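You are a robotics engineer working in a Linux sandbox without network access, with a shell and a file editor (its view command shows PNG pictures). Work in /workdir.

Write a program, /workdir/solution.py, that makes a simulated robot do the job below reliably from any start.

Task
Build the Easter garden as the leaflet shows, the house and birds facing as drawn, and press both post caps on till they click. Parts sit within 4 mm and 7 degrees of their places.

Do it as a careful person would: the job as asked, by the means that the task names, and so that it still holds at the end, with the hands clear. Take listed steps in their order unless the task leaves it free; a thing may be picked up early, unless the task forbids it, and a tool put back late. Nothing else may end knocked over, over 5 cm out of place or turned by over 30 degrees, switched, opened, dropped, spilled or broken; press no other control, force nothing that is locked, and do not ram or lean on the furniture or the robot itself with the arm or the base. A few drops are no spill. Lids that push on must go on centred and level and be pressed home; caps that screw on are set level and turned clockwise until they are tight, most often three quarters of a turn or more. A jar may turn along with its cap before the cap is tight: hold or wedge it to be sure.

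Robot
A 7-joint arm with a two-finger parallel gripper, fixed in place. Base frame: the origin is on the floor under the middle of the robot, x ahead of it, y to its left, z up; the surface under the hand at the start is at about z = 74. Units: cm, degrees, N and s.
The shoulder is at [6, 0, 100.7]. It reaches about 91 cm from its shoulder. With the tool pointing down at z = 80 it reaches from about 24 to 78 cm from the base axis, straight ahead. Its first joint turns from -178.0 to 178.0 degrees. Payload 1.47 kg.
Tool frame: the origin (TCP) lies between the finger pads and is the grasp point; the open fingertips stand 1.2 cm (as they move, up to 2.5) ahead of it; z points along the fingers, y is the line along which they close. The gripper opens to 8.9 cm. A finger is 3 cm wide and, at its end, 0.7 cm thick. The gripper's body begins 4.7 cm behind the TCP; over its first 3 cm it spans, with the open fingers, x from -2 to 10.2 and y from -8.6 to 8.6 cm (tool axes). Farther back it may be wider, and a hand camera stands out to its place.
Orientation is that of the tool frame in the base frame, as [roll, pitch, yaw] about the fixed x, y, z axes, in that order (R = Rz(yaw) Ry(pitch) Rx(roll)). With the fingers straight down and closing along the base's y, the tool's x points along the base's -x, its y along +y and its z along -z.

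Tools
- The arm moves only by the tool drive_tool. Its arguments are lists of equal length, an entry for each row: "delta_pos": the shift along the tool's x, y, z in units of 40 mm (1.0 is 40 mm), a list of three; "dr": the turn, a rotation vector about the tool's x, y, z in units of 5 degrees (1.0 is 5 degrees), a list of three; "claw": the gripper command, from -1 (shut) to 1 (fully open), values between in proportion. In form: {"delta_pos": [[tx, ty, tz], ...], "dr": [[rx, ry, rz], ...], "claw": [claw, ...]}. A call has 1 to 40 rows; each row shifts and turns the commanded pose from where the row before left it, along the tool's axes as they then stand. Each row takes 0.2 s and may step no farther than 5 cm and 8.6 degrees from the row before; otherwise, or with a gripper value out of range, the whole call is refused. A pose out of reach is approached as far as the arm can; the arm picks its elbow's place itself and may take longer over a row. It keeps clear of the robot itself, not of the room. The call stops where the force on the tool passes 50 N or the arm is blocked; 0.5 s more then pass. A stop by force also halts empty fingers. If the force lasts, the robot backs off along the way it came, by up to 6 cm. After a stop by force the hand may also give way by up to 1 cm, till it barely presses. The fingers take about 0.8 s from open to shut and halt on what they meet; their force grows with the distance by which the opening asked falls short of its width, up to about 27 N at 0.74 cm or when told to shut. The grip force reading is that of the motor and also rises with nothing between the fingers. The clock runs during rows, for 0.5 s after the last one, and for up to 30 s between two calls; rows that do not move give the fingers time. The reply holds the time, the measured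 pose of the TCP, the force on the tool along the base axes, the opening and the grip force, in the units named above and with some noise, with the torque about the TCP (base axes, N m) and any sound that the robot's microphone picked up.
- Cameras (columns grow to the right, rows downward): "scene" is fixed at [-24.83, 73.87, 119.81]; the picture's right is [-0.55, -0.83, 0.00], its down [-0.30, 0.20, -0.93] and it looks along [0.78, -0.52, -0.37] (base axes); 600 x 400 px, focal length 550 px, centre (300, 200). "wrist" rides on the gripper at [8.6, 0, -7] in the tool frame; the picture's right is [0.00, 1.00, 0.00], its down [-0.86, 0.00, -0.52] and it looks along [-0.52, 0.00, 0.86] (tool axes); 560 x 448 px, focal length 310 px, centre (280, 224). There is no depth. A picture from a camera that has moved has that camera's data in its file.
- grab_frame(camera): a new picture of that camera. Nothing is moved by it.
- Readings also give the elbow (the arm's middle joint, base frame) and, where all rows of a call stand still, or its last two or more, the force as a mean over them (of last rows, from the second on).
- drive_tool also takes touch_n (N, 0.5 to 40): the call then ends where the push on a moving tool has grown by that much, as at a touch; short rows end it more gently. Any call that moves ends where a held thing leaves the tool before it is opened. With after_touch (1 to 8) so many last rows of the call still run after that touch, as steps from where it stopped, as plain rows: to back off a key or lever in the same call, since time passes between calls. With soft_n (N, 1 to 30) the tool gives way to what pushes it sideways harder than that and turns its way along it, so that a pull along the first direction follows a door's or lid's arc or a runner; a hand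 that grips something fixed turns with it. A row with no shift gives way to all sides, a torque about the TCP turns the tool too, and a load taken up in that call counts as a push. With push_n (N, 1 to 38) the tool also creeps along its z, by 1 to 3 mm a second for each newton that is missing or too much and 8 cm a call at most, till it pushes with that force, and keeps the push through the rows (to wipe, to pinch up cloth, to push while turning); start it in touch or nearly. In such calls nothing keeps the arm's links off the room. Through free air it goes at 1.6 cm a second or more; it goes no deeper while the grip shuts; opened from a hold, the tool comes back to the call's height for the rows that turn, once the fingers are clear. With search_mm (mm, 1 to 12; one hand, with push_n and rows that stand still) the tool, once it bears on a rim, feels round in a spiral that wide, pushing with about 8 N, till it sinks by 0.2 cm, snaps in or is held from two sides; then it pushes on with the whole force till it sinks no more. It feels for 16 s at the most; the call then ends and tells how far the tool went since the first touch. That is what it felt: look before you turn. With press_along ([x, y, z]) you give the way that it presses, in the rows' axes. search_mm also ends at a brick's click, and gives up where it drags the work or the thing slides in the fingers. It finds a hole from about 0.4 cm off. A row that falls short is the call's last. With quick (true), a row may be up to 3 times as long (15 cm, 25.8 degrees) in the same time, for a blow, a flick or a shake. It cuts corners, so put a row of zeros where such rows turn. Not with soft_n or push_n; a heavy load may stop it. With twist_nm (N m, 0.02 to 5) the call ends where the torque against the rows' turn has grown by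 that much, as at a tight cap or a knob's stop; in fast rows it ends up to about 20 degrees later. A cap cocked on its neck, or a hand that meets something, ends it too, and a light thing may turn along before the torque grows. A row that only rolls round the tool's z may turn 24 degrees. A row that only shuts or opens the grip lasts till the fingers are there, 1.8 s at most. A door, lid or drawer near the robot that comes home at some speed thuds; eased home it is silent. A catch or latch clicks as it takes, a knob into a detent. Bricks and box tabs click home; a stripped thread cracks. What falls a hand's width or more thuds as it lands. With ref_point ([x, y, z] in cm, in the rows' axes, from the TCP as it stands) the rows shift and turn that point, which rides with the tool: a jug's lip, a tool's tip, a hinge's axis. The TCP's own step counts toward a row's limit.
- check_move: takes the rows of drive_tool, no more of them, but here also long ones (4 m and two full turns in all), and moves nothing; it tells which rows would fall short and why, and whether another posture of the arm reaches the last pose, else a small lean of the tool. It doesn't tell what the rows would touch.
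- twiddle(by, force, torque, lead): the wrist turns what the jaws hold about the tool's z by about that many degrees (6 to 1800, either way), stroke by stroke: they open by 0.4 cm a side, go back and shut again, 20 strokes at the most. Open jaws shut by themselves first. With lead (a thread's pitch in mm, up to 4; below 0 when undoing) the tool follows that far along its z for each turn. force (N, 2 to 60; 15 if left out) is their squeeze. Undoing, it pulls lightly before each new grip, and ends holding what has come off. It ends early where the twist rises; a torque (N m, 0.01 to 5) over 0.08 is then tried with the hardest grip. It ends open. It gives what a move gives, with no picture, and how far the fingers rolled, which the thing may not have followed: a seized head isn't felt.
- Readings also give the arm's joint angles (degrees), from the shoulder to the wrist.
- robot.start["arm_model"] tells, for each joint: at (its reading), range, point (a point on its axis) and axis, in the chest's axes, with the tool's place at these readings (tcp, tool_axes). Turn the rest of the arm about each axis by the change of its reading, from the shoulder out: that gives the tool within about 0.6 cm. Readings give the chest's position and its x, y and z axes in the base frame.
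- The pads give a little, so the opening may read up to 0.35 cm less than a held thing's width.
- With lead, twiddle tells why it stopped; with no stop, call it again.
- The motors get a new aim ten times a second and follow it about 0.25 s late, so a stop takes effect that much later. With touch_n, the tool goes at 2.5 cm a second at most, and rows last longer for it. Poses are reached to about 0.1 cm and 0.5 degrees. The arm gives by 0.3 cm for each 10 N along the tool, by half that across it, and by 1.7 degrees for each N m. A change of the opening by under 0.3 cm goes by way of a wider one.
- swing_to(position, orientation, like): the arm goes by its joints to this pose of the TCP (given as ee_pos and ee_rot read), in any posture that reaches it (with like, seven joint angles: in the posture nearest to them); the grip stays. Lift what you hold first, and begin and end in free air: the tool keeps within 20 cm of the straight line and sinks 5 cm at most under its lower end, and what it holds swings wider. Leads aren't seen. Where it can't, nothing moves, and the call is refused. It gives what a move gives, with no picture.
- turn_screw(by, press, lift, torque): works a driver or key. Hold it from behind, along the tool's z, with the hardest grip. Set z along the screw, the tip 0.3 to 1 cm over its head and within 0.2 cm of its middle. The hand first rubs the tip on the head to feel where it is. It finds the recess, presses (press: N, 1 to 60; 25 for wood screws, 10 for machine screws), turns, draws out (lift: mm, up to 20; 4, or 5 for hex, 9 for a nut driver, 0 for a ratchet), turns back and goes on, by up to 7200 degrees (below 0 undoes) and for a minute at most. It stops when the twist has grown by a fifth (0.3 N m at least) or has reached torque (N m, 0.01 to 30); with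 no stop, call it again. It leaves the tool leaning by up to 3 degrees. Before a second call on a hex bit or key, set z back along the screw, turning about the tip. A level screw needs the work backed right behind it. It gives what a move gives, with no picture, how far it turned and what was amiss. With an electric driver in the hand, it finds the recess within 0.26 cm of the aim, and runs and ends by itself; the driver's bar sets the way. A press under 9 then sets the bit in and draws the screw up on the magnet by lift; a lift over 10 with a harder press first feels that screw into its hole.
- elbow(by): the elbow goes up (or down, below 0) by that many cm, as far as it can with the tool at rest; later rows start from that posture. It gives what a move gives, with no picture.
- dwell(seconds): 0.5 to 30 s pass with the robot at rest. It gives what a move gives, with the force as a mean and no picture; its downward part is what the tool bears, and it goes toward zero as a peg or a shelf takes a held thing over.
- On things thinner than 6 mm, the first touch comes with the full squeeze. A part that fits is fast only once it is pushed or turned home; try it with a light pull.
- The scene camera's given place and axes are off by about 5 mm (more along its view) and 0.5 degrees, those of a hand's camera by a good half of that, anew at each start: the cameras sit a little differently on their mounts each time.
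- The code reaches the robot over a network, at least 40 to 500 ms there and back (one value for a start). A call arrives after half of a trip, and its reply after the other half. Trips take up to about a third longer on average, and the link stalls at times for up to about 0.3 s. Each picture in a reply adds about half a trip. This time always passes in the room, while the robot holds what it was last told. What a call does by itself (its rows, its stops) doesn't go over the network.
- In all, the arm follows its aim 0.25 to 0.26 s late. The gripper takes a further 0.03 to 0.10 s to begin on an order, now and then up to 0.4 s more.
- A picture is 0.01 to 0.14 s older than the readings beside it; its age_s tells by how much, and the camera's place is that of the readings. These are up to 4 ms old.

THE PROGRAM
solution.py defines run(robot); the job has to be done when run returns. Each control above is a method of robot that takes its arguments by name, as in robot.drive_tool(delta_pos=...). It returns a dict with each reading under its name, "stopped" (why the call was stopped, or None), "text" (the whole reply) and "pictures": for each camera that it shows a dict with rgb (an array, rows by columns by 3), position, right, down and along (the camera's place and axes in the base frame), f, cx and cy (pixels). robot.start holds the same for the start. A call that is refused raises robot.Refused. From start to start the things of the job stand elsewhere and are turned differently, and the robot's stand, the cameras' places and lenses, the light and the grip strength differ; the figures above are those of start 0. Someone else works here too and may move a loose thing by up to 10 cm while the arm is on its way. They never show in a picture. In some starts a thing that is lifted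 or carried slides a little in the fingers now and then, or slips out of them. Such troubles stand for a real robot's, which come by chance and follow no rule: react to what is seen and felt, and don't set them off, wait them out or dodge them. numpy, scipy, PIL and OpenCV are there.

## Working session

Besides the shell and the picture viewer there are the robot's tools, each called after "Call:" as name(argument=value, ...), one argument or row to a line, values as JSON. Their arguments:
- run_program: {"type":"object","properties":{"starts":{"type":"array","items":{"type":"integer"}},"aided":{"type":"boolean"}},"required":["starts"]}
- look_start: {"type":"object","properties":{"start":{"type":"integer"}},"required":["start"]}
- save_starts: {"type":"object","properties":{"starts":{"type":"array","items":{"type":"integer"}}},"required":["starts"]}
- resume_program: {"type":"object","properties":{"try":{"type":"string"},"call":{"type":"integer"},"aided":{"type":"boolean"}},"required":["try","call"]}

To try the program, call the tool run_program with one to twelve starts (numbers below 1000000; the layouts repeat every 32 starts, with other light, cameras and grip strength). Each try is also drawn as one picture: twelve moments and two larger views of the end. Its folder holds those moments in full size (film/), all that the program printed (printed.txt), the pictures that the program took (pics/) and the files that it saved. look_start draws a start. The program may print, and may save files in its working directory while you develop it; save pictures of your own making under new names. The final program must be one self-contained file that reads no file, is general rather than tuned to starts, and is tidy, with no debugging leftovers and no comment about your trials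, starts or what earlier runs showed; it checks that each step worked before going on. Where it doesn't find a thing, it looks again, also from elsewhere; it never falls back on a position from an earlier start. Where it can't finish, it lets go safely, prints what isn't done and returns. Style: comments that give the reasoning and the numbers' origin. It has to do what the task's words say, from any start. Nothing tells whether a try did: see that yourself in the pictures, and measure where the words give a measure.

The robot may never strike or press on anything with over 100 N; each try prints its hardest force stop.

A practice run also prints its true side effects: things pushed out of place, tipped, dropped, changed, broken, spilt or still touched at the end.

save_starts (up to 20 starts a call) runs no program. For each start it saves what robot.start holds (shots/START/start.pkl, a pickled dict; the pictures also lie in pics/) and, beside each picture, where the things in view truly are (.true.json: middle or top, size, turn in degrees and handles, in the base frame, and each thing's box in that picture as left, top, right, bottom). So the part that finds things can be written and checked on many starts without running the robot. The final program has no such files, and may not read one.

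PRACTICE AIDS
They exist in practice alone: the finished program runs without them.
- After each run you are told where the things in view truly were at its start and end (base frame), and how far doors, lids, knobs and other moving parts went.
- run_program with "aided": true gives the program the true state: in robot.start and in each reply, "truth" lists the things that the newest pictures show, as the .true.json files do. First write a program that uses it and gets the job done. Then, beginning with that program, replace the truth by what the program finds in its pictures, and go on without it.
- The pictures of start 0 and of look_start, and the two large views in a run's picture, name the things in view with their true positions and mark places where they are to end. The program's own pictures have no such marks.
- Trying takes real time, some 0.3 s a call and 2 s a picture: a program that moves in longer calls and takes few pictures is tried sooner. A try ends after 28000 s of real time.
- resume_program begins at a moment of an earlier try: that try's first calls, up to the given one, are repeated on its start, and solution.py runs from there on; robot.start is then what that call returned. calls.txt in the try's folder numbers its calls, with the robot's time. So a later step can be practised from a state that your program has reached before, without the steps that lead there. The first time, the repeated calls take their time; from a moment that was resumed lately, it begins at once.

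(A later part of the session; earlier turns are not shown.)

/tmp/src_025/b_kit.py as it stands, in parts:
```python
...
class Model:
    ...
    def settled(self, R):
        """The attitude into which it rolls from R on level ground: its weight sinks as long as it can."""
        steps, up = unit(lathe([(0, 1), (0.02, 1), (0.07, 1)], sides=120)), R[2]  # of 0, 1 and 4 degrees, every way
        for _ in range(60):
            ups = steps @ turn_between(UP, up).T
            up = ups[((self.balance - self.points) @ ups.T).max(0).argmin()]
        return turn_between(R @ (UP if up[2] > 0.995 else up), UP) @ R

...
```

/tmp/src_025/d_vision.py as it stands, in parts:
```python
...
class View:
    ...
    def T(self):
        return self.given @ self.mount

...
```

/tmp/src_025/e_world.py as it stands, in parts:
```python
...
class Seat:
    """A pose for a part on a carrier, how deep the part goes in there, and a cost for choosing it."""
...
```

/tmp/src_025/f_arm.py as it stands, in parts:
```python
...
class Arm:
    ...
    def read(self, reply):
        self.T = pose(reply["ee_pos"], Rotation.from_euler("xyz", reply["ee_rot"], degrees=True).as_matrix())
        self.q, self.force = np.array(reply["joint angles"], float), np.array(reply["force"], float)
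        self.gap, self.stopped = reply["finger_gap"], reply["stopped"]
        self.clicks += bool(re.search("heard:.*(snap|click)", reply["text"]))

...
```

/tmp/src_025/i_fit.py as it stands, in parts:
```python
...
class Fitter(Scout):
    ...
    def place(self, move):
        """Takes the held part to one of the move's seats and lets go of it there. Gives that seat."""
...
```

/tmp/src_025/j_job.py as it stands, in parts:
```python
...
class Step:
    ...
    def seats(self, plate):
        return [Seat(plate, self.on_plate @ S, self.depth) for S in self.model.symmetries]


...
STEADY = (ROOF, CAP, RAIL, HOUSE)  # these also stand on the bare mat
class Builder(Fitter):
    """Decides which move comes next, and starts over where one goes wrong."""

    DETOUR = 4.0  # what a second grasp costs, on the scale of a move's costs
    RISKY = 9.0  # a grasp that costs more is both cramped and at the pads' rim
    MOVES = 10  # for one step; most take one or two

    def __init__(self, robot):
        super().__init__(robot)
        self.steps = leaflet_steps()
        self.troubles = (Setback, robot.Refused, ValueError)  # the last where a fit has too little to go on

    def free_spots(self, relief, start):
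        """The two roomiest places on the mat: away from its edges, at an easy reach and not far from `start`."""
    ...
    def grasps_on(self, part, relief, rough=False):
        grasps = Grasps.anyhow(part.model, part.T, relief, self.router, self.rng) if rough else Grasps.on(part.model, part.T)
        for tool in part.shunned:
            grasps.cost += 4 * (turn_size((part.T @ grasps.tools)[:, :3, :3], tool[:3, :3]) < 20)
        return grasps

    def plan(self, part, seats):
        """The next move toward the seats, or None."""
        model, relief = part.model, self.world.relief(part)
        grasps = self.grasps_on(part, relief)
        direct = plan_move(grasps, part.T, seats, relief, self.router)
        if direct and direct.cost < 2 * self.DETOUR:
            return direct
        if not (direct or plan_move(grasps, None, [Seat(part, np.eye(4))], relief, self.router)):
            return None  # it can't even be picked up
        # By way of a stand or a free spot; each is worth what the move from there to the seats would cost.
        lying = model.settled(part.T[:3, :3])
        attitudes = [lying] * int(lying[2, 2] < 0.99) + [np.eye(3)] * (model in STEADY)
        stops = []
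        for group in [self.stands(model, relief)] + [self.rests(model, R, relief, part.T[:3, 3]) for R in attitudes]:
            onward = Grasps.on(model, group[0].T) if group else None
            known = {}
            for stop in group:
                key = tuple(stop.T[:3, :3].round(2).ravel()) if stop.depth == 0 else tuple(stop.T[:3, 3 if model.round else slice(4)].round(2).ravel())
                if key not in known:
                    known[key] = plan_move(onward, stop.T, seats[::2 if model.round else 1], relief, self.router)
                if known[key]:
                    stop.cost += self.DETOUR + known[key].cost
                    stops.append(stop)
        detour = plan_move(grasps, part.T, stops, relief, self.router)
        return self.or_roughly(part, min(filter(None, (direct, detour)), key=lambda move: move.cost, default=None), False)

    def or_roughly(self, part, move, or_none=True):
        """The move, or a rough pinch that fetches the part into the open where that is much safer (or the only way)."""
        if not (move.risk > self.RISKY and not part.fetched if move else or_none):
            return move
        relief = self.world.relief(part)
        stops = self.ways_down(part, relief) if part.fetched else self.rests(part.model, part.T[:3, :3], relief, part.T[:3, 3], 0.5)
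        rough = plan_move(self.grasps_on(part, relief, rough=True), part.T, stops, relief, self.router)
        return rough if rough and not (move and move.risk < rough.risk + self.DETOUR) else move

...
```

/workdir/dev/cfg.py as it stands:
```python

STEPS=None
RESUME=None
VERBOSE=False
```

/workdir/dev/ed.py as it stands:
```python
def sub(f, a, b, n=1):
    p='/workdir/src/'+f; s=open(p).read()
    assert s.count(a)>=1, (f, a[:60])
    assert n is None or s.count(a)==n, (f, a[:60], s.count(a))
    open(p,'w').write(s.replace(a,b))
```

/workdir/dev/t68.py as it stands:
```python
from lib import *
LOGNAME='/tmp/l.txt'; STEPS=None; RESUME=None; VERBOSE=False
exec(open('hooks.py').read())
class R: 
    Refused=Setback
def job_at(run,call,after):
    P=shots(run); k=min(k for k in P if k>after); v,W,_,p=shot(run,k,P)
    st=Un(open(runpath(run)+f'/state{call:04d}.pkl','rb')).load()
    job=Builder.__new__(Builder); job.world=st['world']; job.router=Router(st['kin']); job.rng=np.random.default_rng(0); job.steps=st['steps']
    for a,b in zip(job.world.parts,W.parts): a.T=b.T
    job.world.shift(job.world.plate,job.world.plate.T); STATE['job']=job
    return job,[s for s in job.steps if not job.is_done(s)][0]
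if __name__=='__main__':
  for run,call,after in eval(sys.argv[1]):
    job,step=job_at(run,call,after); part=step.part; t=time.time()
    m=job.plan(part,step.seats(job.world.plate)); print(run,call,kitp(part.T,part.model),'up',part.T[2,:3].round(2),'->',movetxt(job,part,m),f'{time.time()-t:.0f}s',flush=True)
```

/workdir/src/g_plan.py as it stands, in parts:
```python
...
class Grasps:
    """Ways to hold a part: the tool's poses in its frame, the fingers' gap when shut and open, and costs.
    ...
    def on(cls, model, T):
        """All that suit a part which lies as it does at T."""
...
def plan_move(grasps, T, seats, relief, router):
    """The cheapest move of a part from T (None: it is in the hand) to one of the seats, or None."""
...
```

```bash
cd /workdir/dev && PYTHONPATH=. python3 - <<'E'
from ed import sub
s=open('/workdir/src/j_job.py').read()
a=s.index('    def plan(self, part, seats):'); b=s.index('    def or_roughly(')
new='''    def leading_on(self, model, stops, seats, relief):
        """Those of some like stops from which a move leads to the seats, with that move's cost added."""
        grasps, known, found = Grasps.on(model, stops[0].T) if stops else None, {}, []
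        for stop in stops:
            # On the mat only the heading matters, and for a round part in a stand only the place.
            key = (stop.T[:3, :3] if stop.depth == 0 else stop.T[:3, 3] if model.round else stop.T).round(2).tobytes()
            if key not in known:
                known[key] = plan_move(grasps, stop.T, seats[::2 if model.round else 1], relief, self.router)
            if known[key]:
                found.append(Seat(stop.carrier, stop.on_carrier, stop.depth, stop.cost + self.DETOUR + known[key].cost))
        return found

    def plan(self, part, seats):
        """The next move toward the seats, or None."""
        model, relief = part.model, self.world.relief(part)
        grasps = self.grasps_on(part, relief)
        move = plan_move(grasps, part.T, seats, relief, self.router)
        if move and move.cost < 2 * self.DETOUR:
            return move
        if not (move or plan_move(grasps, None, [Seat(part, np.eye(4))], relief, self.router)):
            return None  # it can't even be picked up
        lying = model.settled(part.T[:3, :3])
        attitudes = [lying] * int(lying[2, 2] < 0.99) + [np.eye(3)] * (model in STEADY)
        rests = [self.rests(model, R, relief, part.T[:3, 3]) for R in attitudes]
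        stands = self.leading_on(model, self.stands(model, relief), seats, relief)
        # By way of a stand or a free spot; failing that, turned on a free spot so that it can go into a stand.
        for onward in (seats, stands):
            stops = stands + [stop for group in rests for stop in self.leading_on(model, group, onward, relief)]
            moves = [move, plan_move(grasps, part.T, stops, relief, self.router)]
            if any(moves):
                return self.or_roughly(part, min(filter(None, moves), key=lambda m: m.cost))
        return None

'''
open('/workdir/src/j_job.py','w').write(s[:a]+new+s[b:])
sub('j_job.py','def or_roughly(self, part, move, or_none=True):','def or_roughly(self, part, move):')
sub('j_job.py','if not (move.risk > self.RISKY and not part.fetched if move else or_none):','if move and (move.risk <= self.RISKY or part.fetched):')
sub('j_job.py','MOVES = 10  # for one step; most take one or two','MOVES = 20  # for one step; most take one or two, a part that has fallen four or five')
sub('j_job.py','.round(2).tobytes()','.round(2)')
sub('j_job.py','key = (stop.T[:3, :3] if stop.depth == 0 else stop.T[:3, 3] if model.round else stop.T).round(2)','key = tuple((stop.T[:3, :3] if stop.depth == 0 else stop.T[:3, 3] if model.round else stop.T).round(2).flat)')
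E
L="[('25s17',625,632),('25s17',652,661),('25s17',758,765),('25s17',783,790),('25s17',808,815),('25s17',834,841),('25s17',860,869),('25s20',618,626),('25s20',640,656)]"; OMP_NUM_THREADS=1 python3 -W ignore t68.py "$L"; cat mc.py
```

```text
25s17 625 [0.35 2.22 1.42] tilt 103 yaw 44 up [ 0.69 -0.69 -0.22] -> to mat [1.24 3.66 2.07] tilt 106 yaw -150 cost 43.3 risk 11.0 w 2.90 open 3.7 lean 20/40 cam [-0.6  0.8  0. ] [ 0.1 -1.  -0.1] tcp [ 0.76 -1.65  0.48] 8s
25s17 652 [ 1.09 -0.3   1.41] tilt 102 yaw 102 up [ 0.67 -0.71 -0.21] -> to holders [32.   5.5  0.2] tilt 0 yaw -0 cost 25.5 risk 14.8 w 2.90 open 3.7 lean 64/41 cam [ 0.5 -0.3  0.8] [ 0.3 -0.7 -0.7] tcp [ 0.94 -2.22  3.14] 5s
25s17 758 [1.02 0.01 1.38] tilt 104 yaw 128 up [ 0.94  0.24 -0.24] -> to mat [-0.06  2.45  2.08] tilt 107 yaw -37 cost 36.4 risk 10.9 w 2.90 open 3.9 lean 2/5 cam [0.1 1.  0. ] [ 0.4 -0.9 -0. ] tcp [2.41 0.61 2.88] 13s
25s17 783 [ 0.92 -0.06  1.4 ] tilt 104 yaw 92 up [ 0.94 -0.24 -0.25] -> to mat [-1.57 -0.73  2.08] tilt 107 yaw -12 cost 31.0 risk 4.4 w 2.90 open 3.8 lean 19/14 cam [-0.7  0.7  0. ] [ 1.   0.2 -0. ] tcp [2.11 0.22 2.1 ] 14s
25s17 808 [ 1.06 -0.18  1.38] tilt 104 yaw 97 up [ 0.94  0.23 -0.24] -> to mat [-0.03  2.46  2.08] tilt 107 yaw -39 cost 36.1 risk 10.9 w 2.90 open 3.9 lean 6/5 cam [-0.6 -0.8 -0.1] [-0.4  0.9 -0. ] tcp [1.63 0.4  0.35] 11s
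25s17 834 [ 0.12 -1.06  1.43] tilt 104 yaw 179 up [ 0.94  0.24 -0.24] -> to mat [-13.26   4.56   2.08] tilt 107 yaw -77 cost 30.6 risk 4.1 w 2.90 open 3.8 lean 19/15 cam [-0.7  0.7 -0. ] [-0.2 -1.  -0.1] tcp [ 2.02 -0.2   1.82] 11s
25s17 860 [ 1.29 -0.86  1.45] tilt 104 yaw 137 up [ 0.93 -0.27 -0.24] -> to holders [32.   5.5  0.2] tilt 0 yaw 0 cost 23.0 risk 12.2 w 2.90 open 3.9 lean 62/42 cam [0.5 0.1 0.9] [ 0.7 -0.2 -0.7] tcp [ 2.33 -0.67  3.11] 7s
25s20 618 [1.11 1.   1.46] tilt 104 yaw -11 up [ 0.94 -0.24 -0.24] -> to mat [13.82  3.66  2.08] tilt 107 yaw -115 cost 29.8 risk 4.1 w 2.90 open 3.8 lean 19/15 cam [ 0.9  0.5 -0. ] [ 0.  -1.  -0.1] tcp [2.02 0.19 1.81] 10s
25s20 640 [ 6.22 -1.82  1.34] tilt 101 yaw 47 up [ 0.23 -0.96 -0.18] -> ROUGH to mat [ 2.75 -1.05  2.54] tilt 101 yaw 47 cost 0.0 risk 0.0 w 5.38 open 6.2 lean 4/4 cam [0.8 0.6 0.1] [0.8 0.6 0.1] tcp [-0.01 -1.31  2.42] 11s
"""Monte-Carlo of dropped parts: mc.py SEED0 SEED1"""
import sys,os
os.environ['LOGNAME_']=f'/tmp/mc_log_{sys.argv[1]}.txt'
exec(open('mock.py').read())
import io
PATHS=sorted(glob.glob('../runs/013_start*/state00.pkl')+glob.glob('../runs/01[4-7]_start*/state002[0-5].pkl'))
def drop(model,relief,at,rng):
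    pts=np.vstack([model.skin,model.aspects[1].reshape(-1,3)[::5]])-model.balance
    def h(R,xy):
        p=pts@R.T; p[:,:2]+=xy; return (relief.at(p)-p[:,2]).max()
    R=model.settled(Rotation.random(1,rng).as_matrix()[0]); xy=at[:2]; z=h(R,xy)
    if model is RAIL: R=turn(UP,np.degrees(np.arctan2(*STATE['job'].world.kit[1::-1,0]))+rng.normal(0,15)); z=h(R,xy)
    for k in range(1500):
        s=rng.choice([1,.3]); R1=Rotation.from_rotvec(rng.normal(0,.06*s*(.3 if model is RAIL else 1),3)).as_matrix()@R; d=rng.normal(0,.12*s,2); z1=h(R1,xy+d)
        if z1<z-.12*np.linalg.norm(d): R,xy,z=R1,xy+d,z1
    return pose(np.r_[xy,z]-R@model.balance,R)
def setup(seed):
    rng=np.random.default_rng(seed)
    while True:
        path=PATHS[rng.integers(len(PATHS))]; job=start(path); W=job.world
        if all(p.T is not None for p in W.parts): break
    job.steps=leaflet_steps(); k=int(rng.integers(20)); used=[]
    for st in job.steps[:k+1]:
        st.part=[p for p in W.parts if p.model is st.model and p not in used][0]; used.append(st.part); seat=st.seats(W.plate)[0]
        if st.index<k: st.seat=seat; st.part.T,st.part.carrier=seat.T,W.plate
    part=st.part; t=rng.random(); at=(1-t)*part.T[:3,3]+t*seat.T[:3,3]+rng.normal(0,3,3)
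    part.T=part.carrier=None; relief=Relief(W.kit,W.shapes()); part.T=drop(part.model,relief,at,rng)
    job.steps=job.steps[:max(i for i,x in enumerate(job.steps) if x.model is st.model)+1]; job.arm.clicks=0
    return job,st,path
if __name__=='__main__':
    mockify(); hook_all(); Builder.inspect=lambda s:None; Builder.MOVES=6
    for seed in range(int(sys.argv[1]),int(sys.argv[2])):
        job,st,path=setup(seed); part=st.part; where=kitp(part.T,part.model); t=time.time(); buf=io.StringIO(); log('#### seed',seed); risks=[]
        pk=Fitter.pick
        def pick(p,m,v): risks.append(f"{'R'*m.rough}{m.risk:.0f}{'' if p is part else p.name[:3]}"); return pk(job,p,m,v)
        job.pick=pick
        with contextlib.redirect_stdout(buf):
            try:
                while (s:=next((s for s in job.steps if not job.is_done(s)),None)) and s.moves<6 and buf.getvalue().count('\n')<2: job.attempt('The '+NAMES[s.model],job.work_on,s)
            except Exception: print(traceback.format_exc()[-900:])
        print(seed,'ok  ' if s is None else 'FAIL',path.split('/')[2][4:],st.index,part.name,where,risks,f'{time.time()-t:.0f}s',buf.getvalue().replace("\n"," ")[:900],flush=True)
```

```bash
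cd /workdir/dev && export OMP_NUM_THREADS=1; (timeout 560 python3 -W ignore mc.py 500 540 > /tmp/m0.txt 2>&1 & timeout 560 python3 -W ignore mc.py 600 640 > /tmp/m1.txt 2>&1; wait); cat /tmp/m0.txt /tmp/m1.txt | cut -c1-220
```

```text
500 ok   start2 11 house [-7.07 14.51  4.39] tilt 90 yaw -23 ['6'] 2s 
501 ok   start7 19 egg [11.56  3.54  1.31] tilt 93 yaw 149 ['R0', '4', '1'] 61s 
502 ok   start2 2 picket [-16.22  13.96   0.24] tilt 90 yaw 167 ['R3', '12', '0pic', '0pic', '0pic', '0pic', '0pic'] 17s 
503 ok   start6 14 pink tulip [15.03 12.52  0.76] tilt 83 yaw 145 ['R4', '3'] 8s 
504 ok   start7 0 post [-15.27   7.6    0.77] tilt 90 yaw -123 ['R1', '6', '0pos'] 16s 
505 ok   start4 17 chick [ 9.45 18.31  8.19] tilt 118 yaw -50 ['7', '12', '1', '1chi', '1chi'] 23s 
506 ok   start4 9 cap [-16.24  10.2    1.  ] tilt 89 yaw -119 ['3', '2', '1cap'] 47s 
507 ok   start4 5 picket [-22.34  25.62   0.25] tilt 90 yaw 40 ['R9', '12', '0pic', '0pic'] 30s 
508 ok   start8 16 hen [1.51 1.76 1.23] tilt 98 yaw -169 ['R0', '17', '0'] 20s 
509 ok   start9 7 picket [ 6.64 21.54  2.24] tilt 90 yaw 46 ['R9', '11'] 12s 
510 ok   start6 8 rail [-1.89  3.86  0.41] tilt 0 yaw 2 ['4'] 1s 
511 ok   start7 18 chick [25.79 17.18  1.34] tilt 100 yaw -34 ['R0', '14', '2'] 24s 
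512 ok   start4 3 picket [-12.61  17.83   2.26] tilt 90 yaw -116 ['R3', '12', '0pic', '0pic', '0pic', '0pic'] 22s 
513 ok   start9 7 picket [-18.82  20.32   1.55] tilt 90 yaw 8 ['2', '0'] 14s 
514 ok   start7 13 red tulip [ 9.7  13.47  2.76] tilt 83 yaw -8 ['0', '3'] 45s 
515 ok   start11 13 red tulip [32.94 18.26  1.28] tilt 74 yaw 151 ['R1', '3'] 43s 
516 ok   start2 1 post [-2.6  18.25  2.76] tilt 90 yaw 135 ['1', '6'] 27s 
517 ok   start7 13 red tulip [25.07  5.23  1.82] tilt 76 yaw -165 ['2'] 2s 
518 ok   start2 12 roof [10.77  0.78  1.87] tilt 12 yaw -80 ['0'] 1s 
519 ok   start2 3 picket [-23.41  12.73   1.53] tilt 91 yaw 17 ['2', '0', '0pic', '0pic', '0pic', '0pic'] 13s 
520 ok   start2 7 picket [-29.17  23.21   1.18] tilt 76 yaw 36 ['R2', '12', '0'] 32s 
521 ok   start12 15 purple tulip [ 0.55 -4.13  0.77] tilt 83 yaw 130 ['3'] 2s 
522 ok   start6 0 post [-22.11  11.9    0.77] tilt 90 yaw 86 ['R3', '6', '0pos'] 13s 
523 ok   start2 19 egg [20.16 11.28  1.31] tilt 94 yaw 53 ['R0', '4', '1'] 63s 
600 ok   start2 10 cap [ 7.32 18.48  2.99] tilt 89 yaw -157 ['R1', '2'] 74s 
601 ok   start4 15 purple tulip [16.42 16.61  0.8 ] tilt 84 yaw 161 ['R2', '3'] 24s 
602 ok   start12 5 picket [-6.84 20.1   2.92] tilt 90 yaw 15 ['R0', '1', '6', '0pic', '0pic'] 23s 
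603 ok   start12 9 cap [-3.38 -3.4   1.  ] tilt 89 yaw 19 ['2', '1cap'] 5s 
604 ok   start12 4 picket [-35.9   19.79   0.9 ] tilt 90 yaw 19 ['6', '0', '0pic', '0pic', '0pic'] 18s 
605 ok   start2 2 picket [-10.99  18.36   2.24] tilt 90 yaw -41 ['R3', '12', '0pic', '0pic', '0pic', '0pic', '0pic'] 18s 
606 ok   start2 15 purple tulip [16.52 21.09  0.77] tilt 83 yaw -146 ['R1', '3'] 30s 
607 ok   start9 12 roof [-0.9   5.34  2.07] tilt 135 yaw -5 ['6', '0'] 8s 
608 ok   start5 10 cap [ 5.72 12.34  3.03] tilt 89 yaw 82 ['6'] 1s 
609 ok   start7 14 pink tulip [36.54 -3.42  0.77] tilt 83 yaw 123 ['3'] 1s 
610 ok   start7 6 picket [-11.29  25.71   0.9 ] tilt 90 yaw 48 ['5', '6', '0pic'] 18s 
611 ok   start7 14 pink tulip [10.5  16.18  2.78] tilt 83 yaw 32 ['3'] 2s 
612 ok   start2 3 picket [-21.25  18.45   0.24] tilt 90 yaw 80 ['R5', '12', '0pic', '0pic', '0pic', '0pic'] 16s 
613 ok   start5 16 hen [ 1.49 17.82  3.26] tilt 107 yaw 125 ['R4', '6', '0'] 13s 
614 ok   start4 1 post [-23.79   5.59   2.07] tilt 90 yaw 45 ['6'] 17s 
615 ok   start4 19 egg [19.31 10.36  1.3 ] tilt 93 yaw 112 ['R0', '6', '1'] 69s 
616 ok   start5 7 picket [-0.17 15.01  2.27] tilt 90 yaw 0 ['R3', '12'] 35s 
617 ok   start10 0 post [-20.58  10.03   1.29] tilt 109 yaw 87 ['2', '6', '0pos'] 18s 
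618 ok   start12 10 cap [-3.58 11.94  3.02] tilt 89 yaw 23 ['7'] 30s 
619 ok   start4 2 picket [-16.33  22.39   0.25] tilt 90 yaw -154 ['R5', '13', '0pic', '0pic', '0pic', '0pic', '0pic'] 13s 
620 ok   start7 18 chick [27.65 13.25  2.72] tilt 103 yaw 26 ['4', '1'] 8s 
621 ok   start8 13 red tulip [ 4.65 16.29  2.8 ] tilt 84 yaw -136 ['8', '3'] 35s 
622 ok   start5 3 picket [-27.42  10.02   0.25] tilt 90 yaw -88 ['R3', '11', '12', '0pic', '0pic', '0pic', '0pic'] 29s 
623 ok   start7 0 post [-13.6   26.87   0.59] tilt 82 yaw 92 ['6', '0pos'] 2s 
624 ok   start7 1 post [-28.25  10.74   0.77] tilt 90 yaw 138 ['R2', '6'] 16s 
625 ok   start5 8 rail [ 0.28 11.68  2.43] tilt 0 yaw 5 ['4'] 1s 
626 ok   start4 9 cap [-10.48  16.68   3.  ] tilt 0 yaw -128 ['1', '1cap'] 7s 
627 ok   start7 3 picket [-12.02  18.07   2.26] tilt 90 yaw -124 ['R3', '13', '0pic', '0pic', '0pic', '0pic'] 15s 
```

```bash
cd /workdir; ls; ls src dev | head -120; wc -l src/*.py; cat dev/mk.sh; cat dev/build.sh
```

```text
__pycache__
dev
pics
runs
shots
solution.py
src
start0
v
dev:
base0.py
bench.py
bench2.py
both.sh
build.sh
cal0.py
cfg.py
ed.py
exp1.py
exp2.py
fing.py
hooks.py
lib.py
mc.py
mk.sh
mock.py
mont.py
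old
pecks.py
runmock.sh
sf1.py
sf2.py
sf3.py
shapefit.py
sumlog.py
t1.py
t10.py
t11.py
t12.py
t13.py
t14.py
t15.py
t16.py
t17.py
t18.py
t19.py
t2.py
t20.py
t21.py
t22.py
t23.py
t24.py
t25.py
t26.py
t27.py
t28.py
t29.py
t3.py
t30.py
t31.py
t32.py
t33.py
t34.py
t35.py
t36.py
t4.py
t40.py
t41.py
t42.py
t43.py
t44.py
t45.py
t46.py
t47.py
t48.py
t49.py
t5.py
t50.py
t51.py
t52.py
t53.py
t54.py
t55.py
t56.py
t57.py
t58.py
t59.py
t6.py
t60.py
t61.py
t62.py
t63.py
t64.py
t65.py
t66.py
t67.py
t68.py
t7.py
t8.py
t9.py
t_ins1.py
t_motion.py
t_survey.py
x_base.py
x_drop.py
x_swing.py

src:
a_geom.py
b_kit.py
c_kin.py
d_vision.py
e_find.py
e_world.py
f_arm.py
g_plan.py
h_scout.py
i_fit.py
j_job.py
   152 src/a_geom.py
   184 src/b_kit.py
    72 src/c_kin.py
   176 src/d_vision.py
   372 src/e_find.py
   112 src/e_world.py
    78 src/f_arm.py
   328 src/g_plan.py
   218 src/h_scout.py
   258 src/i_fit.py
   315 src/j_job.py
  2265 total
#!/bin/bash
# mk.sh [STEPS] [RESUME] [VERBOSE] [extra.py]
cd /workdir; printf '\nSTEPS=%s\nRESUME=%s\nVERBOSE=%s\n' "${1:-None}" "${2:-None}" "${3:-False}" > dev/cfg.py
cat src/*.py dev/cfg.py dev/hooks.py $4 > solution.py; python3 -m py_compile solution.py
#!/bin/bash
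cd /workdir; cat src/*.py "$@" > solution.py; python3 -m py_compile solution.py
```

```bash
cd /workdir; dev/mk.sh; cat src/a_geom.py src/b_kit.py src/c_kin.py
```

```text
import contextlib
import copy
import functools
import itertools
import re

import cv2
import numpy as np
from scipy.optimize import least_squares
from scipy.spatial import ConvexHull, cKDTree
from scipy.spatial.transform import Rotation

# ---------------------------------------------------------------------------------------------
# Poses (4 x 4 matrices, cm) and convex solids
# ---------------------------------------------------------------------------------------------

X_AXIS, Y_AXIS, UP = np.eye(3)


def unit(v):
    v = np.asarray(v, float)
    return v / np.maximum(np.linalg.norm(v, axis=-1, keepdims=True), 1e-12)


def turn(axis, degrees):
    return Rotation.from_rotvec(unit(axis) * np.radians(degrees)).as_matrix()


def turn_between(a, b):
    """The shortest rotation that takes direction a to direction b."""
    axis = np.cross(a, b)
    if np.linalg.norm(axis) < 1e-9:
        axis = np.cross(a, [0.6, 0.48, 0.64])
    return turn(axis, angle(a, b))


def angle(a, b):
    return np.degrees(np.arccos(np.clip((unit(a) * unit(b)).sum(-1), -1, 1)))


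def turn_size(Ra, Rb):
    return np.degrees(np.arccos(np.clip(((Ra * Rb).sum((-1, -2)) - 1) / 2, -1, 1)))


def all_around(count):
    """Directions spread evenly over the sphere."""
    z, a = 1 - (2 * np.arange(count) + 1) / count, np.arange(count) * np.pi * (3 - np.sqrt(5))
    return np.c_[np.sqrt(1 - z * z) * np.cos(a), np.sqrt(1 - z * z) * np.sin(a), z]


def pose(p=(0, 0, 0), R=None):
    T = np.eye(4)
    T[:3, 3] = p
    if R is not None:
        T[:3, :3] = R
    return T


def inv(T):
    return np.linalg.inv(T)


def apply(T, points):
    return np.asarray(points, float) @ T[:3, :3].T + T[:3, 3]


def shifted(T, by):
    return pose(T[:3, 3] + by, T[:3, :3])


def nudged(T, step, about):
    """T after the shift step[:3] and the turn step[3:] (radians) about a point."""
    R = Rotation.from_rotvec(step[3:]).as_matrix()
    return pose(about + step[:3] + R @ (T[:3, 3] - about), R @ T[:3, :3])


def difference(T, T0, about):
    """The step that nudges T0 to T; `about` is a point in their own frame."""
    return np.r_[apply(T, about) - apply(T0, about),
                 Rotation.from_matrix(T[:3, :3] @ T0[:3, :3].T).as_rotvec()]


class Solid:
    """The convex hull of some points, in one paint. A mark is only paint and has no bulk."""

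    def __init__(self, points, paint, mark=False):
        self.points = np.asarray(points, float)
        self.paint, self.mark = paint, mark
        hull = ConvexHull(self.points)
        self.volume, normals, inside = hull.volume, hull.equations[:, :3], self.points.mean(0)
        pyramids = self.points[hull.simplices] - inside
        self.balance = inside + np.average(pyramids.sum(1) / 4, axis=0, weights=np.abs(np.linalg.det(pyramids)))
        self.planes = np.unique(hull.equations.round(5), axis=0).astype(np.float32)
        self.middle = (self.points.min(0) + self.points.max(0)) / 2
        self.radius = np.linalg.norm(self.points - self.middle, axis=1).max()
        face, corner = np.nonzero(hull.neighbors > np.arange(len(hull.neighbors))[:, None])
        sides = np.stack([normals[face], normals[hull.neighbors[face, corner]]], 1)
        ends = np.stack([hull.simplices[face, (corner + k) % 3] for k in (1, 2)], 1)
        bend = angle(sides[:, 0], sides[:, 1])
        self.ends, self.sides, self.sharp = ends[bend > 0.5], sides[bend > 0.5], bend[bend > 0.5] > 50

    def distance(self, points):
        """Signed distance; beyond an edge or corner it reads too small, which is the safe side."""
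        return (points.astype(np.float32) @ self.planes[:, :3].T + self.planes[:, 3]).max(-1)

    def hit(self, origin, rays):
        """How far along each unit ray the solid begins (inf where it is missed)."""
        depth = np.full(len(rays), np.inf)
        to = self.middle - origin
        near = np.nonzero(to @ to - (rays @ to) ** 2 < self.radius ** 2)[0]
        if len(near):
            slope = rays[near].astype(np.float32) @ self.planes[:, :3].T
            slope[slope == 0] = 1e-9
            t = -(self.planes[:, :3] @ origin + self.planes[:, 3]).astype(np.float32) / slope
            enter = np.where(slope < 0, t, -np.inf).max(1)
            leave = np.where(slope > 0, t, np.inf).min(1)
            depth[near] = np.where((enter < leave) & (enter > 0), enter, np.inf)
        return depth


def box(xs, ys, zs):
    return np.array(list(itertools.product(xs, ys, zs)), float)


def block(wide, deep, z0, z1, x=0.0, y=0.0):
    return box((x - wide / 2, x + wide / 2), (y - deep / 2, y + deep / 2), (z0, z1))


def prism(outline_xz, y0, y1):
    return np.array([(x, y, z) for x, z in outline_xz for y in (y0, y1)], float)


def lathe(profile, x=0.0, y=0.0, sides=20):
    """A turned shape from (radius, z) pairs; the corners stand out by as much as the flats fall short."""
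    a = np.arange(sides) * 2 * np.pi / sides
    grow = 2 / (1 + np.cos(np.pi / sides))
    return np.array([(x + grow * r * np.cos(t), y + grow * r * np.sin(t), z)
                     for r, z in profile for t in (a if r > 1e-6 else a[:1])])


def ball(middle, radii, pitch=0.0, sides=20):
    a = np.linspace(0, np.pi, sides // 2 + 1)
    grow = 2 / (1 + np.cos(np.pi / sides))
    round_ = grow * lathe(zip(np.sin(a), np.cos(a)), sides=sides)
    return (round_ * radii) @ turn(Y_AXIS, pitch).T + middle


def cast(solids, origin, rays):
    """For each ray the distance to the first solid and that solid's index (-1 for none)."""
    depths = np.array([s.hit(origin, rays) for s in solids])
    depth = depths.min(0)
    return depth, np.where(np.isfinite(depth), depths.argmin(0), -1)


ROUND = 24  # so many turns stand for all those of a round part


class Model:
    """A rigid thing made of convex solids, in its own frame. It looks the same in `ways` turns about z."""

    def __init__(self, *solids, ways=1):
        self.ways, self.round = ways, ways == ROUND
        self.symmetries = [pose(R=turn(UP, 360 * k / ways)) for k in range(ways)]
        self.solids = [Solid(*s) for s in solids]
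        self.bulk = [s for s in self.solids if not s.mark]
        self.points = np.vstack([s.points for s in self.bulk])
        self.middle = (self.points.min(0) + self.points.max(0)) / 2
        self.radius = np.linalg.norm(self.points - self.middle, axis=1).max()
        self.paints = np.array([s.paint for s in self.solids] + [""])
        self.edges = np.concatenate([s.points[s.ends] for s in self.solids])
        self.sides = np.concatenate([s.sides for s in self.solids])
        self.sharp = np.concatenate([s.sharp for s in self.solids])
        self.core = max(self.bulk, key=lambda s: s.volume)
        self.balance = np.average([s.balance for s in self.bulk], axis=0, weights=[s.volume for s in self.bulk])
        self.corners = self.points[np.unique((self.points @ all_around(60).T).argmax(0))]

    def distance(self, points):
        return np.min([s.distance(points) for s in self.bulk], axis=0)

    def settled(self, R):
        """The attitude into which it rolls from R on level ground: its weight sinks as long as it can."""
        steps, up = unit(lathe([(0, 1), (0.02, 1), (0.07, 1)], sides=120)), R[2]  # of 0, 1 and 4 degrees, every way
        for _ in range(60):
            ups = steps @ turn_between(UP, up).T
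            up = ups[((self.balance - self.points) @ ups.T).max(0).argmin()]
        return turn_between(R @ (UP if up[2] > 0.995 else up), UP) @ R

    def aspects(self):
        """What shows from each of many sides: 80 surface points, their solids and the area they stand for."""
        sides, step = all_around(150), self.radius / 22
        grid = np.stack(np.meshgrid(*[np.arange(-22.0, 23) * step] * 2), -1).reshape(-1, 2)
        points, solids, areas = [], [], []
        for side in sides:
            origin = self.middle + 30 * self.radius * side
            rays = unit(self.middle + grid @ turn_between(UP, side)[:, :2].T - origin)
            depth, solid = cast(self.solids, origin, rays)
            hits = np.nonzero(solid >= 0)[0]
            some = hits[(np.arange(80) * 0.618 % 1 * len(hits)).astype(int)]
            points.append(origin + rays[some] * depth[some, None])
            solids.append(solid[some])
            areas.append(len(hits) * step ** 2)
        return sides, np.float32(points), np.array(solids), np.array(areas)

    def skin(self):
        """Points all over the surface."""
        return np.vstack([self.points, self.aspects[1].reshape(-1, 3)[::23]])


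# ---------------------------------------------------------------------------------------------
# The kit. Its sizes and paints were measured from camera pictures of the parts.
# The kit's frame lies on the mat under the middle of the rail: x runs along the fence to the
# right, y away from the robot. The plate's frame is the same, 15 cm farther back. A part's frame
# has its origin at the foot and z up.
# ---------------------------------------------------------------------------------------------

MAT_THICKNESS = 0.6
PLATE_AT = pose((0, 15, 0))
PLATE_TOP = 2.0
FENCE_Y = 5.6
POST_XS = (-12.0, 12.0)
PICKET_XS = (-8.5, -5.1, -1.7, 1.7, 5.1, 8.5)
TULIP_HOLES = {"red": (4.8, 1.2), "pink": (8.1, 1.2), "purple": (11.4, 1.2)}
HOUSE_HOLE, HEN_HOLE, EGG_HOLE = (-9.2, 0.2), (-0.8, 0.2), (9.6, -4.4)
CHICK_HOLES = ((-4.8, -4.8), (3.4, -4.6))
PEG = 1.1  # length of the pegs under the parts
SOCKET = 1.2  # depth of the holes, which pickets and stems go into fully
SMALL_PEG = block(0.78, 0.78, 0.05, PEG), "wood"  # its chamfered end doesn't show


def opening(wide, deep, z, x=0.0, y=0.0):
    return block(wide, deep, z - 0.01, z + 0.003, x, y), "hole", True


def plate_model():
    corner = 1.3
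    outline = [(sx * (14 - corner + corner * np.cos(a)), sy * (7.5 - corner + corner * np.sin(a)), z)
               for a in np.radians([0, 30, 60, 90]) for sx in (1, -1) for sy in (1, -1) for z in (0, PLATE_TOP)]
    return Model((outline, "green"),
                 *[opening(1.02, 1.02, PLATE_TOP, x, FENCE_Y) for x in POST_XS],
                 *[opening(1.83, 0.53, PLATE_TOP, x, FENCE_Y) for x in PICKET_XS],
                 *[(lathe([(0.31, PLATE_TOP - 0.01), (0.31, PLATE_TOP + 0.003)], *at, 12), "hole", True)
                   for at in TULIP_HOLES.values()],
                 opening(2.43, 1.23, PLATE_TOP, *HOUSE_HOLE),
                 *[opening(0.83, 0.83, PLATE_TOP, *at) for at in (HEN_HOLE, EGG_HOLE, *CHICK_HOLES)])


def egg_model():
    def radius(z):  # two half ellipses that meet at the widest place
        return 1.3 * np.sqrt(np.clip(1 - ((z - 2.49) / np.where(z < 2.49, 1.655, 1.94)) ** 2, 0, 1))

    a = np.linspace(0, np.pi / 2, 6)
    z = np.r_[2.49 - 1.655 * np.cos(a[:-1]), 2.49 + 1.94 * np.sin(a)]
    return Model(SMALL_PEG, (lathe(zip(radius(z), z)), "teal"),
                 *[(lathe([(radius(h) + 0.015, h) for h in (mid - 0.13, mid + 0.13)]), "white", True)
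                   for mid in (2.23, 3.09)], ways=4)


def house_model():
    arch = [(0.89 * np.cos(a), 3.1 + 0.89 * np.sin(a)) for a in np.linspace(0, np.pi, 7)]
    return Model((block(2.4, 1.2, 0, PEG), "wood"), (block(4.8, 4.0, PEG, 5.69), "cream"),
                 (block(1.0, 1.0, 5.69, 6.76), "wood"),
                 (prism(arch + [(-0.89, PEG + 0.02), (0.89, PEG + 0.02)], -2.02, -1.99), "brown", True))


def beak(x0, x1, z):
    return np.vstack([box((x0,), (-0.23, 0.23), (z - 0.22, z + 0.22)), (x1, 0, z)]), "orange"


def tulip_model(paint):
    return Model((lathe([(0.3, 0), (0.3, 5)], sides=12), "stem"),
                 (lathe([(0.35, 4.83), (0.77, 5.03), (1.02, 5.5), (1.075, 6), (1.03, 6.6), (0.9, 7.25)]), paint),
                 ways=ROUND)


PLATE = plate_model()
# A post is 1.6 cm square, but its rounded edges draw its outline in.
POST = Model((block(0.97, 0.97, 0.02, PEG + 0.02), "wood"), (block(1.54, 1.54, PEG + 0.02, 4.68), "white"),
             (lathe([(0.255, 4.68), (0.255, 6.35), (0.2, 6.5)], sides=12), "wood"), ways=4)
PICKET = Model((prism([(-0.9, 0), (0.9, 0), (-0.9, 6.6), (0.9, 6.6), (-0.1, 7.8), (0.1, 7.8)], -0.25, 0.25), "white"),
               ways=2)
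RAIL = Model((block(26, 1.7, 0, 0.8), "white"),
             *[opening(2.09, 0.83, z, x) for x in PICKET_XS for z in (0.8, 0.007)],
             *[opening(0.78, 0.78, z, x) for x in POST_XS for z in (0.8, 0.007)], ways=2)
RAIL.symmetries += [S @ pose((0, 0, 0.8), turn(X_AXIS, 180)) for S in RAIL.symmetries]  # either side may be up
CAP = Model((lathe([(0.68, 0), (0.876, 0.2), (1, 0.45), (1.01, 1.15), (0.97, 1.45), (0.835, 1.72), (0.59, 1.92), (0, 2)]),
             "blue"), (lathe([(0.3, -0.003), (0.3, 0.01)], sides=12), "hole", True), ways=ROUND)
HOUSE = house_model()
ROOF = Model((prism([(-3.1, 0), (3.1, 0), (-3.1, 0.39), (3.1, 0.39), (0, 2.76)], -2.4, 2.4), "red"), opening(1.03, 1.03, 0.007), ways=2)
TULIPS = {paint: tulip_model(paint) for paint in TULIP_HOLES}
HEN = Model(SMALL_PEG, (lathe([(0.86, PEG), (1.01, 1.755)], sides=16), "orange"),
            (ball((0, 0, 2.75), (1.99, 1.3, 1.43)), "white"), (ball((1.21, 0, 4.41), (0.88, 0.88, 1.28), 0, 16), "white"),
            (box((0.755, 1.68), (-0.14, 0.14), (5.3, 6.1)), "red"), beak(1.97, 2.62, 4.82),
            (np.vstack([prism([(-1, 4.09), (-1.81, 2.87)], -0.34, 0.34),
                        prism([(-2.26, 4.42), (-2.14, 4.65)], -0.28, 0.28)]), "white"),
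            *[(ball((1.62, y, 4.74), [0.13] * 3, 0, 6), "black", True) for y in (-0.65, 0.65)])
CHICK = Model(SMALL_PEG, (ball((0, 0, 2.28), (1.416, 1.416, 1.44)), "yellow"),
              (ball((0.24, 0, 4.36), [1.04] * 3, 0, 16), "yellow"), beak(1.2, 1.83, 4.32),
              *[(ball((-0.08, y, 2.62), (0.81, 0.2, 0.66), 9.5, 10), "yellow") for y in (-1.29, 1.29)],
              *[(ball((0.99, y, 4.74), [0.15] * 3, 0, 6), "black", True) for y in (-0.47, 0.47)])
EGG = egg_model()
NAMES = {POST: "post", PICKET: "picket", RAIL: "rail", CAP: "cap", HOUSE: "house", ROOF: "roof", HEN: "hen",
         CHICK: "chick", EGG: "egg", **{tulip: paint + " tulip" for paint, tulip in TULIPS.items()}}

HOLDER_TOP = 1.3
RACKED_POSTS = [(x, 6.5) for x in (-21.5, -28)]
RACKED_PICKETS = [(x, y) for y in (14, 21) for x in (-20.5, -25.5, -30.5)]
RAIL_REST = 0.8
TULIP_STANDS = [(x, 21.5) for x in (20.5, 26, 31.5)]
PEG_STANDS = [(21, 14), (28, 14), (33.8, 14), (32, 5.5)]
HOUSE_STAND = (23.5, 5.5)
TABLE_FRONT = -10.3
MAT = Model((box((-39, 39), (-7, 26), (-MAT_THICKNESS, 0)), "mat"))
HOLDERS = Model(*[(block(wide, deep, 0, HOLDER_TOP, x, y), "wood") for x, y, wide, deep in (
                    (-24.75, 6.5, 10.1, 2.6), (-25.5, 14, 14, 2), (-25.5, 21, 14, 2), (26, 21.5, 14.2, 2),
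                    (27.4, 14, 16.4, 2.6), (23.5, 5.5, 4.8, 3.6), (32, 5.5, 3.2, 2.6))],
                *[(block(1, 4.4, 0, RAIL_REST, x), "wood") for x in (-8.5, 8.5)],
                *[(lathe([(0.2, 0), (0.2, 0.6)], x, -1.5, 8), "wood") for x, _ in RACKED_POSTS],
                *[opening(0.82, 0.82, HOLDER_TOP, *at) for at in PEG_STANDS],
                opening(2.42, 1.22, HOLDER_TOP, *HOUSE_STAND))
# The leaflet leans back on a foot 19 cm deep; the wedge takes in every lean from 58 to 70 degrees.
LEAFLET = Model(([(x, y, z) for x in (-21, 21) for y, z in ((0, 0), (0, 0.3), (10.5, 28.5), (16.5, 26), (19.1, 0))], "white"))


def fingertip(gap):
    """How far the fingertips stand ahead of the TCP: the fingers swing on 5.5 cm links."""
    return np.sqrt(5.5 ** 2 - (gap / 2 - 0.9) ** 2) - 2.99


def finger_blocks(gap):
    """The corners of each finger and of its knuckle in the tool's frame, as the wrist camera shows them."""
    outlines = ((1.5, [(0, 0), (0.72, 0), (1.3, 1.9), (1.5, 4.3), (0, 4.3)]),
                (1.8, [(0.1, 4.2), (2.0, 4.2), (3.7, 6.2), (4.2, 8.5), (0.1, 7.0)]))
    return [np.array([(x, side * (gap / 2 + out), fingertip(gap) - back) for out, back in outline for x in (-half, half)])
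            for half, outline in outlines for side in (1, -1)]


# ---------------------------------------------------------------------------------------------
# The arm's geometry
# ---------------------------------------------------------------------------------------------

class Kinematics:
    """Forward and inverse kinematics from the arm's own model, for many postures at once."""

    LIMIT_MARGIN = 10.0  # degrees kept free at each joint stop, for the short straight moves

    def __init__(self, start):
        model = start["arm_model"]
        chest = pose(start["chest position"], np.array(start["chest axes"], float).T)
        self.at = np.array(model["at"], float)
        self.low, self.high = (np.array(model["range"], float) + [self.LIMIT_MARGIN, -self.LIMIT_MARGIN]).T
        self.points = apply(chest, model["point"])
        self.axes = unit(model["axis"]) @ chest[:3, :3].T
        self.tool = pose(start["ee_pos"], Rotation.from_euler("xyz", start["ee_rot"], degrees=True).as_matrix())
        self.shoulder = self.points[1]
        self.skews = np.array([np.cross(np.eye(3), a) for a in self.axes])

    def forward(self, q):
        """The tool's poses, and a point on each joint's axis and that axis."""
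        q = np.radians(np.atleast_2d(q) - self.at)
        R, p = np.tile(np.eye(3), (len(q), 1, 1)), np.zeros((len(q), 3))
        points, axes = np.empty((2, len(q), 7, 3))
        for j, K in enumerate(self.skews):
            points[:, j], axes[:, j] = R @ self.points[j] + p, R @ self.axes[j]
            R = R @ (np.eye(3) + np.sin(q[:, j, None, None]) * K + (1 - np.cos(q[:, j, None, None])) * (K @ K))
            p = points[:, j] - R @ self.points[j]
        T = np.tile(np.eye(4), (len(q), 1, 1))
        T[:, :3, :3], T[:, :3, 3] = R @ self.tool[:3, :3], R @ self.tool[:3, 3] + p
        return T, points, axes

    def inverse(self, goals, seeds=None):
        """Postures for tool poses, and whether each is reached.

        Without seeds the search starts with the elbow up and keeps it there as far as the joint
        stops allow; with seeds it stays as near to them as it can, as the arm itself does.
        """
        goals = np.reshape(goals, (-1, 4, 4))
        if seeds is None:
            wrist = goals[:, :3, 3] - 15 * goals[:, :3, 2] - self.shoulder
            q = np.tile([0.0, 10, 0, 110, 0, 70, 0], (len(goals), 1))
            q[:, 0] = np.degrees(np.arctan2(wrist[:, 1], wrist[:, 0]))
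            now = self.forward(q)[0]
            x = (now[:, :3, :3].transpose(0, 2, 1) @ goals[:, :3, :2])
            q[:, 6] = np.degrees(np.arctan2(x[:, 1, 0] - x[:, 0, 1], x[:, 0, 0] + x[:, 1, 1]))
            low, high, rounds = self.low, self.high, 45
        else:
            q = np.array(np.broadcast_to(seeds, (len(goals), 7)), float)
            low, high, rounds = self.low - 0.6 * self.LIMIT_MARGIN, self.high + 0.6 * self.LIMIT_MARGIN, 15
        lever = 20.0  # cm that count as much as a radian
        for k in range(rounds + 1):
            q = np.clip(q, low, high)
            T, points, axes = self.forward(q)
            twist = Rotation.from_matrix(goals[:, :3, :3] @ T[:, :3, :3].transpose(0, 2, 1)).as_rotvec()
            error = np.c_[goals[:, :3, 3] - T[:, :3, 3], lever * twist]
            if k == rounds:
                return q, np.linalg.norm(error, axis=1) < 0.15
            J = np.concatenate([np.cross(axes, T[:, None, :3, 3] - points), lever * axes], 2)
            pull = np.zeros_like(q)
            if seeds is None and k < rounds - 12:
                pull[:, 2], pull[:, 4] = -0.3 * np.radians(q[:, 2]), -0.08 * np.radians(q[:, 4])
            free = np.ones_like(q)
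            for _ in range(2):  # a joint that would pass its stop is left out, and the rest make up for it
                Jf, pf = J * free[:, :, None], pull * free
                rest = error - (pf[:, :, None] * Jf).sum(1)
                step = pf + (Jf @ np.linalg.solve(Jf.transpose(0, 2, 1) @ Jf + 0.5 * np.eye(6), rest[:, :, None]))[..., 0]
                free = free * ~(((q <= low) & (step < 0)) | ((q >= high) & (step > 0)))
            q = q + np.degrees(step) / np.maximum(1, np.abs(step).max(1, keepdims=True) / 0.35)
```

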